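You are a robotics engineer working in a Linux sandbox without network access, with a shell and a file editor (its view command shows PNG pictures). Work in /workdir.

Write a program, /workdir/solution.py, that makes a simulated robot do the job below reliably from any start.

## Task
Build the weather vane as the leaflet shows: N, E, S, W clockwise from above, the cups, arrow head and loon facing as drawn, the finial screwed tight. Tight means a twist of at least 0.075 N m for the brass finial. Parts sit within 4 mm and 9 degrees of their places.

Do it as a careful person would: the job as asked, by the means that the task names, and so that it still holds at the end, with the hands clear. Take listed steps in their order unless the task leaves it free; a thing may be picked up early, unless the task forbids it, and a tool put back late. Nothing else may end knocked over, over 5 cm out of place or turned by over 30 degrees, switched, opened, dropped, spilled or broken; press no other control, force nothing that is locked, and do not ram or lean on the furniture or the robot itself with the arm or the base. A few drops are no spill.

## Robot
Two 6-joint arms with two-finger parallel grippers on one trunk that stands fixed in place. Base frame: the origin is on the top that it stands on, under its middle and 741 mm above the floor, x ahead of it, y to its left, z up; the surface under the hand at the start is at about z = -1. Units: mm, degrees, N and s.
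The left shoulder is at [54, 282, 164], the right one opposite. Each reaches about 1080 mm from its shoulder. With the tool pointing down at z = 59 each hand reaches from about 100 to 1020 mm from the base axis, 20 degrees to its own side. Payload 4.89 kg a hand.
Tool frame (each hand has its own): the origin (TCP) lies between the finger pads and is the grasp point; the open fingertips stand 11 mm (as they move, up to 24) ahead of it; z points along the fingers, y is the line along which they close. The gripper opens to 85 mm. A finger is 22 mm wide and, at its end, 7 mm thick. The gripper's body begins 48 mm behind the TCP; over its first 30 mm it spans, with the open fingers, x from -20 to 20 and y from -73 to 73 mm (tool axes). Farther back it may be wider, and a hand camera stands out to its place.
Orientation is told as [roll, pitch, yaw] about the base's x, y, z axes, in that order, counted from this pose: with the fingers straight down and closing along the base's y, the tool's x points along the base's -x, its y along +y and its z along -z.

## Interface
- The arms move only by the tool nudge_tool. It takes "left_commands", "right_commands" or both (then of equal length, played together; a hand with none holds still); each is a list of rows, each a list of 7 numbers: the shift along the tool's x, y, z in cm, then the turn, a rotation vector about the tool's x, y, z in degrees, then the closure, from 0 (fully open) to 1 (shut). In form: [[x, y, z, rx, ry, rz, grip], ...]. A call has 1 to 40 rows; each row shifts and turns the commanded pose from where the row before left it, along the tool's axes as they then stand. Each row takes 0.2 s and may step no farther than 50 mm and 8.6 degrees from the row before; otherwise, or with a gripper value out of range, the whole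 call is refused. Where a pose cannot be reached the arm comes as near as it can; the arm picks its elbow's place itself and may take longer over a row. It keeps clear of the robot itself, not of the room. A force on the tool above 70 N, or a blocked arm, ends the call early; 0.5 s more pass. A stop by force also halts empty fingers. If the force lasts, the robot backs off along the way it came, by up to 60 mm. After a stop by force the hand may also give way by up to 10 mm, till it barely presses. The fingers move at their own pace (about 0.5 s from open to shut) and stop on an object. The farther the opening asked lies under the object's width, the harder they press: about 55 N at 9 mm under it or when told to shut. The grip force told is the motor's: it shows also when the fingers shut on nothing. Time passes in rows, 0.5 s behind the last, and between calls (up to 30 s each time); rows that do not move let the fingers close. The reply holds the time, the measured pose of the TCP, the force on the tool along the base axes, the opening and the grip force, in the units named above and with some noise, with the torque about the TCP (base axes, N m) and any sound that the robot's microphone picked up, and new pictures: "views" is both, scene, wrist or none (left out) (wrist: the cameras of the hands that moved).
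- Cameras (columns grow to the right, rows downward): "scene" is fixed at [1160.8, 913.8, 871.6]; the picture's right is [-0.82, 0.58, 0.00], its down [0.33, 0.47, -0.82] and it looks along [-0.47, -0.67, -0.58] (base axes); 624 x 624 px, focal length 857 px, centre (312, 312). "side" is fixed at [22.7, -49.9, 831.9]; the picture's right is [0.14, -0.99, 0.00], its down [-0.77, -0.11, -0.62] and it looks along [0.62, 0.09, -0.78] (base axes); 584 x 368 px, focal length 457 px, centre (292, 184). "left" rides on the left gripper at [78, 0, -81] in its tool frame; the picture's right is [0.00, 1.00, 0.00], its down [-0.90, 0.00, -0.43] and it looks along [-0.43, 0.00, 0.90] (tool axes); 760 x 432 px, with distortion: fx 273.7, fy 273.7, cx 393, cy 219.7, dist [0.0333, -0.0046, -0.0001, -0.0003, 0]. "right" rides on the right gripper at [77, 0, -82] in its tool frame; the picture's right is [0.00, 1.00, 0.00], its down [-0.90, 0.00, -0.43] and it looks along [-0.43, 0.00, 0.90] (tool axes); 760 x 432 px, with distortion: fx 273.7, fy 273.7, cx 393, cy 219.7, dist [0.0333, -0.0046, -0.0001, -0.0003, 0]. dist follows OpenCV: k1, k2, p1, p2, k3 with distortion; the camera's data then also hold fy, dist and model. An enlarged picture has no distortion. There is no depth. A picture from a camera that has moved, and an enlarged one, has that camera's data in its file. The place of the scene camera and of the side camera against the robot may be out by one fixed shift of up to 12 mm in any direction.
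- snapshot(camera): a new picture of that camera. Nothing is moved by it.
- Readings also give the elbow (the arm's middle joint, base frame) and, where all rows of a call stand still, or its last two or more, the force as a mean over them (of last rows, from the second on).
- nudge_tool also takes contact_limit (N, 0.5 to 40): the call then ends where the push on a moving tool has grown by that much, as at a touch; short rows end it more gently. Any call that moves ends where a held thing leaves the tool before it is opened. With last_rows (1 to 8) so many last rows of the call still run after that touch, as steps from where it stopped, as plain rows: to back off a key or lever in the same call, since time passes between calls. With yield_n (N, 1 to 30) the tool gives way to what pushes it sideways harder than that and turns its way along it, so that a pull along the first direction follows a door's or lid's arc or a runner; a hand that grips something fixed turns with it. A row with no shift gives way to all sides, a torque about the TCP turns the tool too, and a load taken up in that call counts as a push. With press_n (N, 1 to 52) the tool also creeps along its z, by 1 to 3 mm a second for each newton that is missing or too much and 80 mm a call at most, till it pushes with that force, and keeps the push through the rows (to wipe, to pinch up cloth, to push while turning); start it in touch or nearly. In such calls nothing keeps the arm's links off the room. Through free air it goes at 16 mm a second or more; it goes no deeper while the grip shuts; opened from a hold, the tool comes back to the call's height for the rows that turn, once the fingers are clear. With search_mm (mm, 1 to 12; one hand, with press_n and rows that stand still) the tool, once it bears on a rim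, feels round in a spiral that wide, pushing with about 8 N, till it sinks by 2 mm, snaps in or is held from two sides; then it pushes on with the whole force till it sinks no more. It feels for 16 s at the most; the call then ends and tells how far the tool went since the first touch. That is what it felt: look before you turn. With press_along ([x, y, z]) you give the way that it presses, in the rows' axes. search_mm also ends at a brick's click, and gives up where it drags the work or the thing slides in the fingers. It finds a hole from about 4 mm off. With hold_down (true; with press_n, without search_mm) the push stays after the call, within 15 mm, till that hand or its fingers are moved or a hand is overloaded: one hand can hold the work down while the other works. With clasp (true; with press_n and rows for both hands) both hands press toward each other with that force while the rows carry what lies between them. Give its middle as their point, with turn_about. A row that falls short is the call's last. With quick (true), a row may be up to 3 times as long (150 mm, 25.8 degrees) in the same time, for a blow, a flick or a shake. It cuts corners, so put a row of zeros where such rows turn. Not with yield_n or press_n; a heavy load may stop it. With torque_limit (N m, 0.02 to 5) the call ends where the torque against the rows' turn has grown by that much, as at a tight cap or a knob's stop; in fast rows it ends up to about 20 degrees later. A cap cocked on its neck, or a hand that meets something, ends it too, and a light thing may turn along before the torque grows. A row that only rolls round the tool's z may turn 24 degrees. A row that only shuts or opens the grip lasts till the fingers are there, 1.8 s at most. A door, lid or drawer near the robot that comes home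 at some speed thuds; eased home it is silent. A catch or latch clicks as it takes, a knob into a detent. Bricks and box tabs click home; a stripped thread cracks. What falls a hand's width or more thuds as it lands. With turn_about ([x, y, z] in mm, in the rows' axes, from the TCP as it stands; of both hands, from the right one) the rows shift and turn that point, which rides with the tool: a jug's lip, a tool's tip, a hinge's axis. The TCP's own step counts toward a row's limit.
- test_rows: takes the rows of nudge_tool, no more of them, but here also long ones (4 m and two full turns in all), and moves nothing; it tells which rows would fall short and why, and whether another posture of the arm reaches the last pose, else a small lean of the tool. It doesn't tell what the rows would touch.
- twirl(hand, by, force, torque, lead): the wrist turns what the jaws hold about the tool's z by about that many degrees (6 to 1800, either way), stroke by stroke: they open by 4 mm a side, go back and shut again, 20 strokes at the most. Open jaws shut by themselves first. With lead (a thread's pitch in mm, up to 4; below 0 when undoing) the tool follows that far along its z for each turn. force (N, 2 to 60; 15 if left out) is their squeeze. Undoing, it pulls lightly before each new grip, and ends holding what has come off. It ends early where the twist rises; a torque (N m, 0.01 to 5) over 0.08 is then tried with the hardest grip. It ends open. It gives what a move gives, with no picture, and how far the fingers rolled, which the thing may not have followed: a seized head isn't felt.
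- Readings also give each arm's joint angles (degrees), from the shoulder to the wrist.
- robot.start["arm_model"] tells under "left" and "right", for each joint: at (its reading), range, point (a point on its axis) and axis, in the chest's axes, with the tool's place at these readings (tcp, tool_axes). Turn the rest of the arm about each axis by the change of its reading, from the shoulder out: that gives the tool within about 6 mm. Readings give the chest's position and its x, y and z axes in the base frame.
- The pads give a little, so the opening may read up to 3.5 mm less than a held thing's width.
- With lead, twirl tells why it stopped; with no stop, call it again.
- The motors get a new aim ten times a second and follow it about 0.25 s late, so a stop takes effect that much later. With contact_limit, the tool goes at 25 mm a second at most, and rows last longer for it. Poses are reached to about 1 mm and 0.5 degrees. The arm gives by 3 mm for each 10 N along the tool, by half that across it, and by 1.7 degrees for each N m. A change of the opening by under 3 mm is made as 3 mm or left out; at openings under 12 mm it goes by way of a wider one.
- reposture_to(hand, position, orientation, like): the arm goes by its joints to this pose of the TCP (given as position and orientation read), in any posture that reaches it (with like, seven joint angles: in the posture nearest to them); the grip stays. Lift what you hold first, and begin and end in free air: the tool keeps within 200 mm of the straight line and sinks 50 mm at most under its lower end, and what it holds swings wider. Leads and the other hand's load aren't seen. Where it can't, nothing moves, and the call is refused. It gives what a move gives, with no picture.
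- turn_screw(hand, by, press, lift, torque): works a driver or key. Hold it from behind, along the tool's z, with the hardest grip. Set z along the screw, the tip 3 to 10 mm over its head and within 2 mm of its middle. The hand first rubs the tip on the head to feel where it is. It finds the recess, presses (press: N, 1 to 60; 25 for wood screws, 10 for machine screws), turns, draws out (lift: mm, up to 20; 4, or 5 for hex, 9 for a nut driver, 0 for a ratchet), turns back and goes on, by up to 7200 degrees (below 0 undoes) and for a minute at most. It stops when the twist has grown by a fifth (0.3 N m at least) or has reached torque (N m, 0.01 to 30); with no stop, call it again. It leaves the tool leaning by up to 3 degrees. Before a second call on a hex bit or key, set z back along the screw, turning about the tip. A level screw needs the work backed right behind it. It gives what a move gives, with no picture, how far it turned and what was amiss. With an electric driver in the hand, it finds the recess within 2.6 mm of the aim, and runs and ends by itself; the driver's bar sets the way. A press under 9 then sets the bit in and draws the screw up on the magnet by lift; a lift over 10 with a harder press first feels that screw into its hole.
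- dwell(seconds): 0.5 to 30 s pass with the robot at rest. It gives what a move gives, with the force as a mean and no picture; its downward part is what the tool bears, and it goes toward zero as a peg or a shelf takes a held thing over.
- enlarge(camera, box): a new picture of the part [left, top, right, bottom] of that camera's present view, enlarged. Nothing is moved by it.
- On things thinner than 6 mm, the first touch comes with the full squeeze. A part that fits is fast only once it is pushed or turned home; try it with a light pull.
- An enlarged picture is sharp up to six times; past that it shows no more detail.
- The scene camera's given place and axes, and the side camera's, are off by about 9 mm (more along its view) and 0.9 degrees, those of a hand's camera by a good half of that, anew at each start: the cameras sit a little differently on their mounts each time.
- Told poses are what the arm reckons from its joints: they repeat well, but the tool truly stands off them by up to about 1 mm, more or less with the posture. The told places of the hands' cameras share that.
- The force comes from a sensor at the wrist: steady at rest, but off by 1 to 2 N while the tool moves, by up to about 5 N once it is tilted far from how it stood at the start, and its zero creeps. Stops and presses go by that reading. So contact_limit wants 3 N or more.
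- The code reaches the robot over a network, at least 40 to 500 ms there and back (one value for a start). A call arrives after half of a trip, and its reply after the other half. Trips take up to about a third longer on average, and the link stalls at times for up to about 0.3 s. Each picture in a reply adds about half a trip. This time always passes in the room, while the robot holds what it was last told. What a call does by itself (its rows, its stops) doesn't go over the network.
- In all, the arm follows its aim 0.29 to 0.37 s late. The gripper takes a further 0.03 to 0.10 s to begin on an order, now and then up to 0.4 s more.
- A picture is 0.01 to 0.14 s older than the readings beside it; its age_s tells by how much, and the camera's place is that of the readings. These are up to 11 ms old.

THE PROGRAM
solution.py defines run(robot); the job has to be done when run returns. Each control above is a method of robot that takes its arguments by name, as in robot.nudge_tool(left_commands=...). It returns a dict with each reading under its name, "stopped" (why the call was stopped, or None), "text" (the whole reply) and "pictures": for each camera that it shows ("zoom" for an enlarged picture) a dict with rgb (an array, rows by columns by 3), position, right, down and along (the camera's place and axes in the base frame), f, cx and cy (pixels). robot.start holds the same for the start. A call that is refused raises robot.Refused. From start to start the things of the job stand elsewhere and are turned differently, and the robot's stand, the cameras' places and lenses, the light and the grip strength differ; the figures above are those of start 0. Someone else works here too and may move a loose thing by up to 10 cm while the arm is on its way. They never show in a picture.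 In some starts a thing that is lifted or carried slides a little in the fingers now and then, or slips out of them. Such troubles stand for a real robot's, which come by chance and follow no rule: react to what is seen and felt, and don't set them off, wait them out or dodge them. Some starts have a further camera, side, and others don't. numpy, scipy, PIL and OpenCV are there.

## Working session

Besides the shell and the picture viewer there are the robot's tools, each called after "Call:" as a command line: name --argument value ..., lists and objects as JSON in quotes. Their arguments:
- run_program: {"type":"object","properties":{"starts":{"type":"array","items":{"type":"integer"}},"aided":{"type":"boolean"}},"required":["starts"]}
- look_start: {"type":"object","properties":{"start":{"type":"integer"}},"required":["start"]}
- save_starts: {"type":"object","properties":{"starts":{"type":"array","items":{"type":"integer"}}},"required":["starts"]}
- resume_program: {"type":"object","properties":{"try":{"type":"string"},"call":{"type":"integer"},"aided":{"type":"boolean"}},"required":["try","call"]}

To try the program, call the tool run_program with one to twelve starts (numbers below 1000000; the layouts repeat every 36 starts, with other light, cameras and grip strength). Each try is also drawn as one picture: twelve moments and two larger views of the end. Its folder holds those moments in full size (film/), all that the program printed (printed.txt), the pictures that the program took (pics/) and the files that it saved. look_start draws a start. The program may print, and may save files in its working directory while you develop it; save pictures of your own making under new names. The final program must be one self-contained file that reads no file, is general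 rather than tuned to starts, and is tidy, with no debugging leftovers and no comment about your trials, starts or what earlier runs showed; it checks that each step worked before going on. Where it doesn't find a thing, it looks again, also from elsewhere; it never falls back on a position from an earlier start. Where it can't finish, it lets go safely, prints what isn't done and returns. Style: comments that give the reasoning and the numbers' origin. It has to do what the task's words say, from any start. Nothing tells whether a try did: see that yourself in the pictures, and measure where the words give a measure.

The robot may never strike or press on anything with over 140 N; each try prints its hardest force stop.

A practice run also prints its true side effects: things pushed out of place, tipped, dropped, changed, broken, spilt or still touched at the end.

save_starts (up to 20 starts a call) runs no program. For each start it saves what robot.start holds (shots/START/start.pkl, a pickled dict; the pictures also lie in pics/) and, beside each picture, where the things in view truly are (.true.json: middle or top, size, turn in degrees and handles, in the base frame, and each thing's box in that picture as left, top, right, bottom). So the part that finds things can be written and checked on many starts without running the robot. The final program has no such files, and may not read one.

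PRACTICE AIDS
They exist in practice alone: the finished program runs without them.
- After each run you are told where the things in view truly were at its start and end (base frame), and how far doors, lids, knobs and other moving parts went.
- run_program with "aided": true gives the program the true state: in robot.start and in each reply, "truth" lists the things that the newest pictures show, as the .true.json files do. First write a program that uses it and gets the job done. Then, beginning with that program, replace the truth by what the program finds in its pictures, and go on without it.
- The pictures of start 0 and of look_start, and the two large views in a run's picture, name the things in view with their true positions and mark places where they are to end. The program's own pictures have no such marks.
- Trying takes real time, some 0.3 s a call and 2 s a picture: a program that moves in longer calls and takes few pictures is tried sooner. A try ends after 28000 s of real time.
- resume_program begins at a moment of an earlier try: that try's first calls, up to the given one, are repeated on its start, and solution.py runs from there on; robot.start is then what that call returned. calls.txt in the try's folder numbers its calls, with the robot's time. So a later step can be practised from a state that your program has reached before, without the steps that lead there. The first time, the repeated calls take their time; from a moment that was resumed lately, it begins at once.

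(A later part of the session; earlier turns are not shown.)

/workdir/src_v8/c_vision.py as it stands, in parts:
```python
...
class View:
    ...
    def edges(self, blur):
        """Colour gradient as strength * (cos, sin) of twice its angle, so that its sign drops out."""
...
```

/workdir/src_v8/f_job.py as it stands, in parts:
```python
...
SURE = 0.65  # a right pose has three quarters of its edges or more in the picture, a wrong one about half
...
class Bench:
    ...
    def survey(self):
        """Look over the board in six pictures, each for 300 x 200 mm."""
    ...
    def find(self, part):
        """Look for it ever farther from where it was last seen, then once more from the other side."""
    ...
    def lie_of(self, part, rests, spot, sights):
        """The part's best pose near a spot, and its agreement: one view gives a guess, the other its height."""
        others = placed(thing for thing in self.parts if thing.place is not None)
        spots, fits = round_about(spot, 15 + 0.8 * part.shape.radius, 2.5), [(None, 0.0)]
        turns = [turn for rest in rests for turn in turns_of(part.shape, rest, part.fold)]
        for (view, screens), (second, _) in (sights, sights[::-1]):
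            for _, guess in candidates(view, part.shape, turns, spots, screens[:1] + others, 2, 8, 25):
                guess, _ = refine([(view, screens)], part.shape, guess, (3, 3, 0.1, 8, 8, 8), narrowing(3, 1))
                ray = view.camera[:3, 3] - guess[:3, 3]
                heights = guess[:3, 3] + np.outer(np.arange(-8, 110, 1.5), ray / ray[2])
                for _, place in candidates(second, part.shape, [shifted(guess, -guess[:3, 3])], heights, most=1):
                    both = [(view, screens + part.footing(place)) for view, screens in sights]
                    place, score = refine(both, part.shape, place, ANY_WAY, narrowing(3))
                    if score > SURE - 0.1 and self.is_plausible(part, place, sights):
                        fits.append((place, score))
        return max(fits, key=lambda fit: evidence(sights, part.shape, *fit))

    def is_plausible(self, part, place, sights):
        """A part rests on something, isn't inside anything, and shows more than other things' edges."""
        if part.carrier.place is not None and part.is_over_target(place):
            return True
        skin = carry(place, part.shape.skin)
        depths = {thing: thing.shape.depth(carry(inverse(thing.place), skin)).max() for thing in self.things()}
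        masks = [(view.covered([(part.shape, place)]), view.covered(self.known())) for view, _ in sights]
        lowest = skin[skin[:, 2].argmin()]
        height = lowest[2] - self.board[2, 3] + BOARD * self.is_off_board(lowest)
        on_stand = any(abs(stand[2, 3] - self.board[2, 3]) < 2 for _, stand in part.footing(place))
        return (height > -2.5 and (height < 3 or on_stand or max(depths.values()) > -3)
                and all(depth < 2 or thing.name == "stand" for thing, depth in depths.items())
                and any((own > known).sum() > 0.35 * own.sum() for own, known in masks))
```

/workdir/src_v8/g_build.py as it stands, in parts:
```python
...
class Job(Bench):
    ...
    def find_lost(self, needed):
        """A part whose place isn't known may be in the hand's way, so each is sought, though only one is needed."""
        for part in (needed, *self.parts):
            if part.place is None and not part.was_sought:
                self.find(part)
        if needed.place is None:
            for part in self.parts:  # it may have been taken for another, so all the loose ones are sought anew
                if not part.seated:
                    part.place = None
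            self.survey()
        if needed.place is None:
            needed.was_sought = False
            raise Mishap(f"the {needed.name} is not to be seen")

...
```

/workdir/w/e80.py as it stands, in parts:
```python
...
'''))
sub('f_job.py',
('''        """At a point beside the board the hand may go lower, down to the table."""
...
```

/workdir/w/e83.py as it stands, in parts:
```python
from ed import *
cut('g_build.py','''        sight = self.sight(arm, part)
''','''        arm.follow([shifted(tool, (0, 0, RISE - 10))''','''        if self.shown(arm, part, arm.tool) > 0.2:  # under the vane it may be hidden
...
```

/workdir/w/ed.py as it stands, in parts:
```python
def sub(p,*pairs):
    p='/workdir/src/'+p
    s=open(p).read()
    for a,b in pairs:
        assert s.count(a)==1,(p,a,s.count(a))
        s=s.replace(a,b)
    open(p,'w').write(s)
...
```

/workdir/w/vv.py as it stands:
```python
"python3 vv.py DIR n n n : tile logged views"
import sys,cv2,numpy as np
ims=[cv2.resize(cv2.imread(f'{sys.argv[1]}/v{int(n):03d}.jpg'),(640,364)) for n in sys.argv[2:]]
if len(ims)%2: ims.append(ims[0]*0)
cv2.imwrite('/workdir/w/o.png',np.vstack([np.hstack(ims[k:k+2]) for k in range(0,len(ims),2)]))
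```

View /workdir/runs/034_start237/film.png

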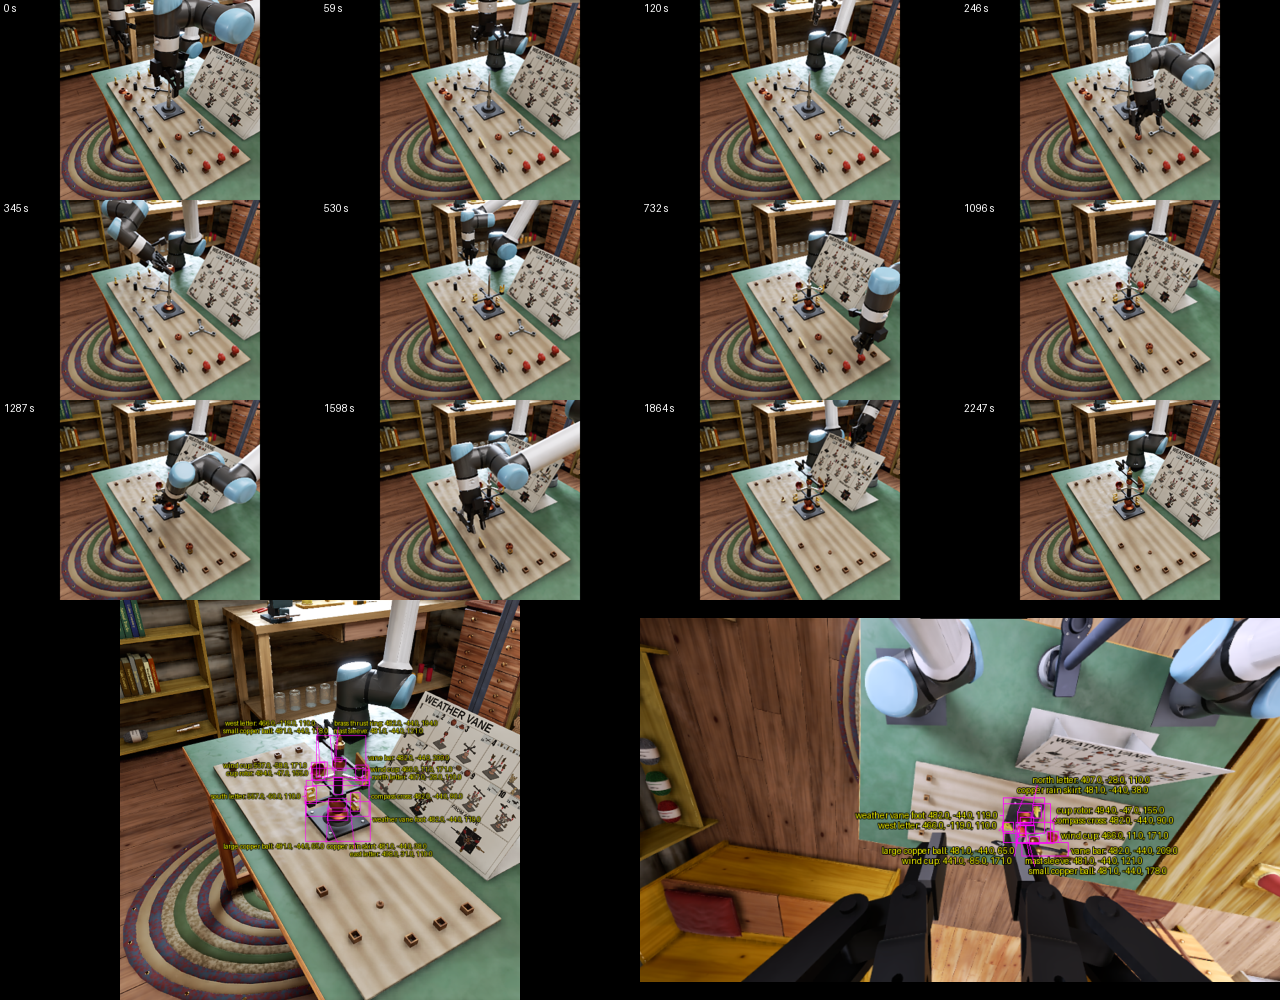

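```bash
cd /workdir && grep -n "!!\|==\|^plan\|push\|seek\|identify" runs/034_start237/log.txt | sed -n '18,80p' | cut -c1-170
```

```text
63:plan cross right tilts 50.00 50.00 cam 0.77 width 43.21 pinch [-7.0, 0.0, 17.44]
76:== call 196 t 400.70 cpu 133.55 wall 943.40
77:plan N right tilts 0.14 0.44 cam 0.00 width 5.74 pinch [0.0, 0.0, 11.3]
90:== call 226 t 437.60 cpu 138.08 wall 1010.30
91:plan S right tilts 14.98 6.31 cam 0.26 width 5.74 pinch [0.0, 0.0, 11.3]
104:== call 258 t 481.70 cpu 143.04 wall 1091.57
105:plan E right tilts 0.22 1.33 cam -0.00 width 5.74 pinch [-0.0, 0.0, 11.3]
118:== call 287 t 522.50 cpu 149.29 wall 1161.92
119:plan W right tilts 0.12 0.69 cam 0.00 width 5.74 pinch [-0.0, 0.0, 11.3]
132:== call 315 t 563.70 cpu 155.13 wall 1228.56
133:plan sleeve right tilts 30.00 30.00 cam 0.50 width 21.03 pinch [0.0, 0.0, 11.1]
145:== call 345 t 611.40 cpu 160.83 wall 1306.31
149:plan rotor left tilts 30.00 30.00 cam 0.50 width 22.94 pinch [0.0, 0.0, 17.5]
161:== call 392 t 689.90 cpu 167.52 wall 1404.52
162:plan cup left tilts 0.00 0.13 cam -0.00 width 16.25 pinch [-0.0, 0.0, 11.28]
175:== call 420 t 726.40 cpu 172.22 wall 1484.56
176:plan cup left tilts 0.00 1.72 cam 0.00 width 16.25 pinch [0.0, 0.0, 11.28]
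189:== call 451 t 763.00 cpu 176.60 wall 1546.40
190:plan cup left tilts 0.00 1.32 cam 0.00 width 16.25 pinch [0.0, 0.0, 11.28]
203:== call 483 t 811.50 cpu 185.66 wall 1650.52
204:plan small ball left tilts 0.00 0.00 cam 0.00 width 30.59 pinch [-0.0, 0.0, 14.45]
207:!! sound heard thud
209:!! the left arm was stopped: stopped in row 8 (left hand): the held thing left the tool; the commanded pose is now the measured one
210:== call 494 t 831.70 cpu 188.19 wall 1674.92
211:!! lost at (93.1 -33.8 196.5 |-0.2 0.0 7.2)
212:  seek [] #92
213:  seek [[-49.0, -65.0]] #93
214:  seek [[257.0, -60.0]] #94
215:  seek [] #95
216:  seek [] #96
217:  seek [[254.0, -58.0]] #97
218:  seek [] #98
219:  seek [] #99
220:  seek [[-349.0, -85.0] [-352.0, -24.0] [-348.0, -8.0]] #100
221:  seek [[-346.0, 68.0] [-446.0, 248.0] [-517.0, 299.0]] #101
222:  seek [[256.0, -60.0]] #102
223:  seek [] #103
224:  seek [] #104
225:  seek [[256.0, -55.0]] #105
226:  seek [] #106
227:  seek [] #107
228:  seek [[-346.0, -86.0] [-350.0, -18.0] [-346.0, 68.0]] #108
229:  seek [[-444.0, 250.0]] #109
232:  identify ring [0.00 0.00 0.00 0.00 0.00 0.00 0.00 0.00 0.00 0.00 0.00 0.60] (-352.8 75.7 10.3 |3.9 53.8 -174.0) #110
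233:  identify ring [0.00 0.00 0.00 0.00 0.00 0.00 0.00 0.00 0.00 0.00 0.00 0.60] (-352.8 75.7 10.3 |3.9 53.8 -174.0) #111
234:  identify finial [0.92 0.00 0.00 0.70] (-134.3 -82.1 -1.4 |-0.8 -0.1 -78.7) #112
235:  identify finial [0.92 0.00 0.00 0.70] (-134.3 -82.1 -1.4 |-0.8 -0.1 -78.7) #113
236:  identify loon [0.81 0.95 0.00] (317.6 -154.0 13.6 |-0.0 -0.4 -0.2) #114
237:  identify loon [0.81 0.95 0.00] (317.6 -154.0 13.6 |-0.0 -0.4 -0.2) #115
238:  identify arrow [0.92 0.00] (192.9 -154.1 13.3 |0.2 -0.3 -0.1) #116
239:  identify arrow [0.92 0.00] (192.9 -154.1 13.3 |0.2 -0.3 -0.1) #117
240:plan small ball left tilts 0.00 0.00 cam -0.00 width 30.59 pinch [-0.0, 0.0, 14.45]
253:  seek [] #123
254:  seek [] #124
255:  identify ring [0.96] (280.8 -69.1 7.6 |0.7 -1.0 -73.3) #125
256:  identify ring [0.96] (280.8 -69.1 7.6 |0.7 -1.0 -73.3) #126
271:== call 783 t 1679.40 cpu 826.36 wall 3075.08
272:plan ring left tilts 1.20 0.02 cam -0.01 width 21.03 pinch [-0.0, 0.0, 21.1]
284:== call 814 t 1729.30 cpu 831.34 wall 3129.02
285:plan bar left tilts 0.00 0.02 cam 0.00 width 22.94 pinch [-0.0, 0.0, 17.5]
297:== call 841 t 1775.10 cpu 835.49 wall 3187.17
298:plan loon left tilts 0.36 1.39 cam -0.01 width 4.78 pinch [-0.0, 0.0, 15.28]
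311:== call 870 t 1812.80 cpu 839.63 wall 3255.81
```

```bash
cd /workdir && sed -n '204,272p' runs/034_start237/log.txt | grep -v "seek" | cut -c1-170; cd w; python3 vv.py /workdir/runs/034_start237 94 97 118 119 123 125; ls /workdir/runs/034_start237/pics | wc -l; sed -n '500,530p' /workdir/runs/034_start237/calls.txt | cut -c1-120
```

```text
plan small ball left tilts 0.00 0.00 cam 0.00 width 30.59 pinch [-0.0, 0.0, 14.45]
  close 0.95 (-1.1 0.2 -0.0 |-0.0 -0.0 0.0) #91
  shut 29.20 30.59 (-0.2 -0.1 0.0 |0.1 -0.1 -0.1) [0.2, -0.6, -0.1]
!! sound heard thud
   stop: stopped in row 8 (left hand): the held thing left the tool; the comman
!! the left arm was stopped: stopped in row 8 (left hand): the held thing left the tool; the commanded pose is now the measured one
== call 494 t 831.70 cpu 188.19 wall 1674.92
!! lost at (93.1 -33.8 196.5 |-0.2 0.0 7.2)
found bar 0.84 (1.3 -155.0 0.0 |-0.0 -0.0 -0.3)
found small ball 0.94 (259.8 -57.7 -0.0 |-0.0 -0.0 -84.1)
  identify ring [0.00 0.00 0.00 0.00 0.00 0.00 0.00 0.00 0.00 0.00 0.00 0.60] (-352.8 75.7 10.3 |3.9 53.8 -174.0) #110
  identify ring [0.00 0.00 0.00 0.00 0.00 0.00 0.00 0.00 0.00 0.00 0.00 0.60] (-352.8 75.7 10.3 |3.9 53.8 -174.0) #111
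  identify finial [0.92 0.00 0.00 0.70] (-134.3 -82.1 -1.4 |-0.8 -0.1 -78.7) #112
  identify finial [0.92 0.00 0.00 0.70] (-134.3 -82.1 -1.4 |-0.8 -0.1 -78.7) #113
  identify loon [0.81 0.95 0.00] (317.6 -154.0 13.6 |-0.0 -0.4 -0.2) #114
  identify loon [0.81 0.95 0.00] (317.6 -154.0 13.6 |-0.0 -0.4 -0.2) #115
  identify arrow [0.92 0.00] (192.9 -154.1 13.3 |0.2 -0.3 -0.1) #116
  identify arrow [0.92 0.00] (192.9 -154.1 13.3 |0.2 -0.3 -0.1) #117
plan small ball left tilts 0.00 0.00 cam -0.00 width 30.59 pinch [-0.0, 0.0, 14.45]
  close 0.93 (-0.2 1.0 -0.0 |-0.0 -0.0 -0.0) #118
  shut 29.50 30.59 (-0.0 -0.2 0.0 |-0.1 0.1 0.0) [0.4, -0.3, 0.1]
  track foot 0.91 (0.5 0.2 -0.0 |-0.0 -0.0 -0.1) #119
  held 0.93 (0.4 0.2 0.0 |-0.1 0.2 0.0) 29.90 #120
  side 0.30 0.97 #121
  free 0.95 0.94 (1.2 0.3 -0.8 |-0.3 0.2 1.7)
  free 0.95 0.94 (1.2 0.3 -0.8 |-0.3 0.9 -2.4)
  down 58.05 (0.7 -0.7 58.4 |-0.2 -0.4 0.5) [0.3, -0.6, 0.1] 29.90
  down 5 (0.2 -0.2 4.9 |-0.2 -0.2 0.5) [-1.5, -3.6, 1.3] 29.90
   stop: touch
  down -1.50 (0.3 -0.0 -0.0 |-0.1 -0.3 0.5) [-0.1, -1.0, 1.6] 29.90
  track small ball 0.96 (0.4 -0.1 0.2 |0.1 -0.5 -0.0) #122
  identify ring [0.96] (280.8 -69.1 7.6 |0.7 -1.0 -73.3) #125
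  identify ring [0.96] (280.8 -69.1 7.6 |0.7 -1.0 -73.3) #126
  track cross 0.88 (0.0 0.0 0.8 |-0.4 -0.4 0.4) same 0.88 new 0.86 (-0.0 -0.1 0.4 |-0.3 -0.3 0.3) #127
  track N 0.94 (-0.5 -0.0 0.1 |0.4 0.3 -0.4) #128
  track cross 0.87 (0.0 0.1 0.9 |-0.2 -0.3 0.3) same 0.87 new 0.87 (0.0 0.1 1.0 |-0.7 -0.3 0.4) #129
  track S 0.93 (0.9 -1.3 -0.1 |0.4 -0.5 0.0) #130
  track cross 0.90 (-0.6 0.3 0.2 |-0.2 -0.3 -0.0) same 0.90 new 0.90 (-0.6 0.3 0.3 |-0.2 -0.3 -0.0) #131
  track E 0.96 (-0.1 0.1 -0.0 |0.6 0.8 0.0) #132
  track cross 0.91 (-0.6 0.4 0.1 |-0.2 -0.2 0.0) same 0.91 new 0.91 (-0.6 0.4 0.1 |-0.3 -0.2 0.0) #133
  track W 0.93 (0.1 0.5 0.2 |0.2 0.6 -0.1) #134
  track rotor 0.93 (0.2 -0.6 -0.2 |0.9 -0.4 -0.1) #135
  track cup 0.93 (-0.3 0.3 0.2 |0.1 -0.2 0.1) #136
  track rotor 0.93 (0.0 -0.0 0.1 |0.0 0.0 -0.0) #137
  track cup 0.95 (0.2 0.7 0.1 |-0.1 1.6 0.0) #138
  track rotor 0.93 (0.0 -0.0 0.0 |0.0 -0.0 -0.0) #139
  track cup 0.89 (-0.5 -0.6 0.2 |0.7 1.8 0.0) #140
== call 783 t 1679.40 cpu 826.36 wall 3075.08
plan ring left tilts 1.20 0.02 cam -0.01 width 21.03 pinch [-0.0, 0.0, 21.1]
488
500 838.9 s test_rows
501 844.3 s nudge_tool
502 844.4 s enlarge
503 844.8 s test_rows
504 848.1 s nudge_tool
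505 848.2 s enlarge
506 848.8 s test_rows
507 857.7 s nudge_tool
508 858.7 s nudge_tool
509 858.8 s enlarge
510 867.6 s test_rows
511 874.8 s nudge_tool
512 874.9 s enlarge
513 875.2 s test_rows
514 877.1 s nudge_tool
515 877.2 s enlarge
516 877.4 s test_rows
517 880.6 s nudge_tool
518 880.6 s enlarge
519 889.4 s test_rows
520 892.6 s nudge_tool
521 892.7 s enlarge
522 893.0 s test_rows
523 896.0 s nudge_tool
524 896.2 s test_rows
525 899.5 s nudge_tool
526 899.6 s enlarge
527 900.0 s test_rows
528 903.4 s nudge_tool
529 903.6 s test_rows
530 907.3 s nudge_tool
```

View /workdir/w/o.png

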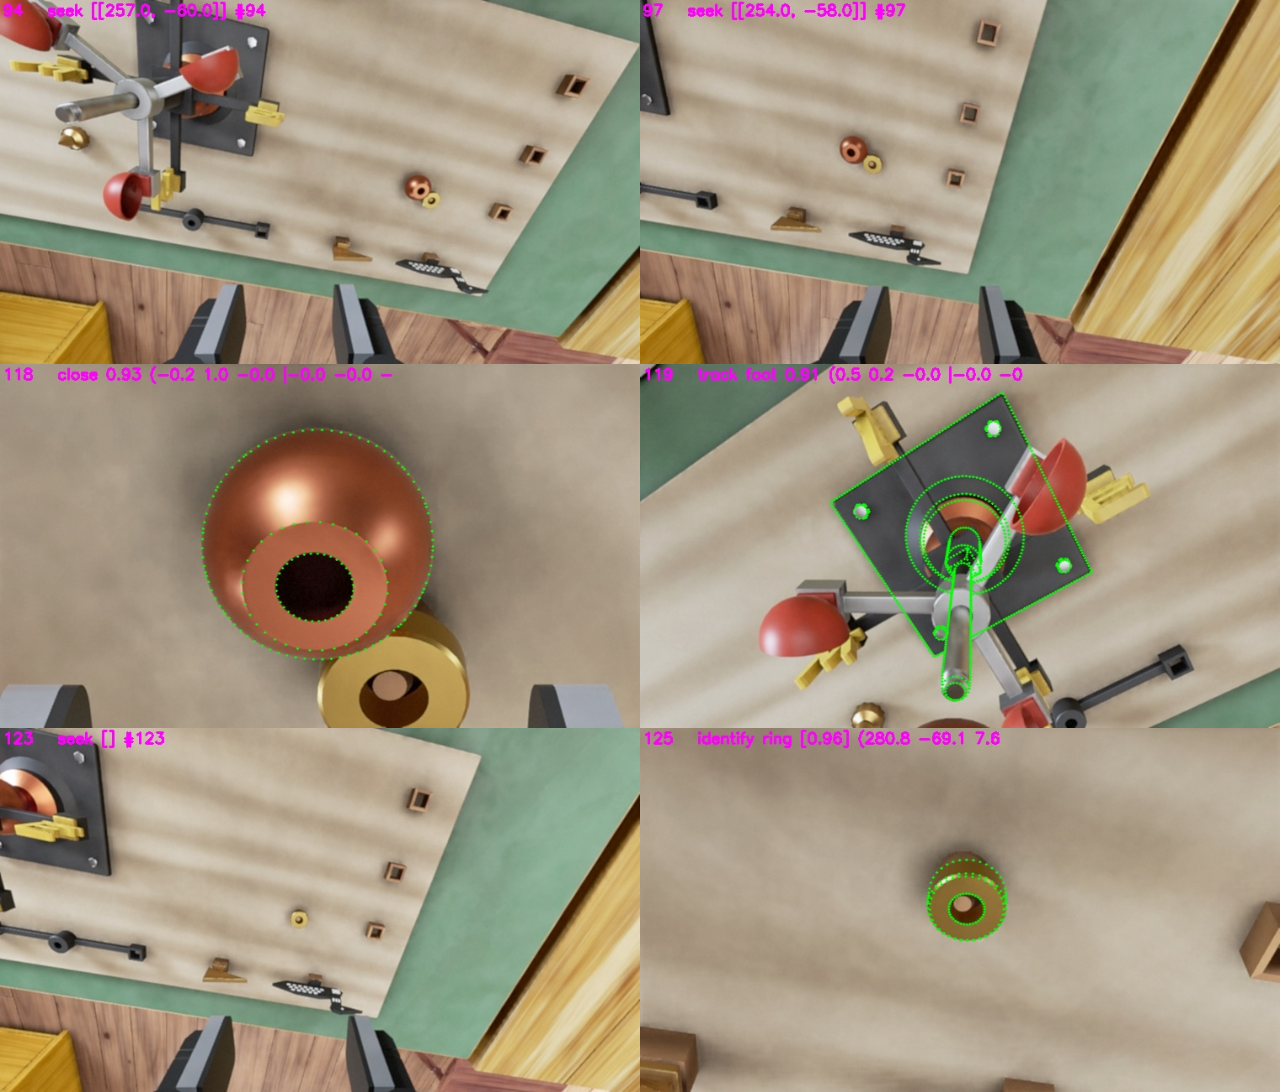

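```bash
cd /workdir && cat > w/e84.py <<'EOF'
from ed import *
sub('f_job.py',
('''                    if score > SURE - 0.1 and self.is_plausible(part, place, sights):
''','''                    # Where the fit is very good, the part may rather have pushed its neighbour aside.
                    if score > SURE - 0.1 and self.is_plausible(part, place, sights, 2 if score < 0.85 else 6):
'''),
('''    def is_plausible(self, part, place, sights):
        """A part rests on something, isn't inside anything, and shows more than other things' edges."""
''','''    def is_plausible(self, part, place, sights, overlap):
        """A part rests on something, is no deeper (mm) inside anything, and shows more than other things' edges."""
'''),
('all(depth < 2 or thing.name','all(depth < overlap or thing.name'))
sub('g_build.py',
('''        for part in (needed, *self.parts):
            if part.place is None and not part.was_sought:
                self.find(part)
''','''        def seek():
            for part in (needed, *self.parts):
                if part.place is None and not part.was_sought:
                    self.find(part)

        seek()
'''),
('''            self.survey()
        if needed''','''            self.survey()
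            seek()
        if needed'''))
EOF
cd w && python3 e84.py && cd .. && python3 build.py && cd w && (timeout 500 python3 sim.py 3 tip=12 slip=0.12 slide=0.2 seed=5 > /tmp/s1.txt 2>&1 & timeout 500 python3 sim.py 16 tip=6 slip=0.12 move=0.15 seed=6 > /tmp/s2.txt 2>&1; wait; cat /tmp/s1.txt /tmp/s2.txt | cut -c1-140)
```

```text
2251 lines dev
== /tmp/sim/3_5 OK calls 768 t 1163 cpu 269
   slide E (-2.0 -0.0 -1.3 |0.0 4.2 0.0)
Trying again, since the E isn't in the fingers as it was.
The finial is tight, at 0.18 N m.
== /tmp/sim/16_6 OK calls 799 t 1198 cpu 238
   slip skirt h 240.29 (-73.5 -108.5 0.0 |0.0 0.0 80.4)
   slip ring h 85.81 (222.0 -12.6 0.0 |0.0 0.0 -176.9)
Trying again, since the right arm was stopped: the held thing left the tool.
Trying again, since the left arm was stopped: the held thing left the tool.
The finial is tight, at 0.15 N m.
```

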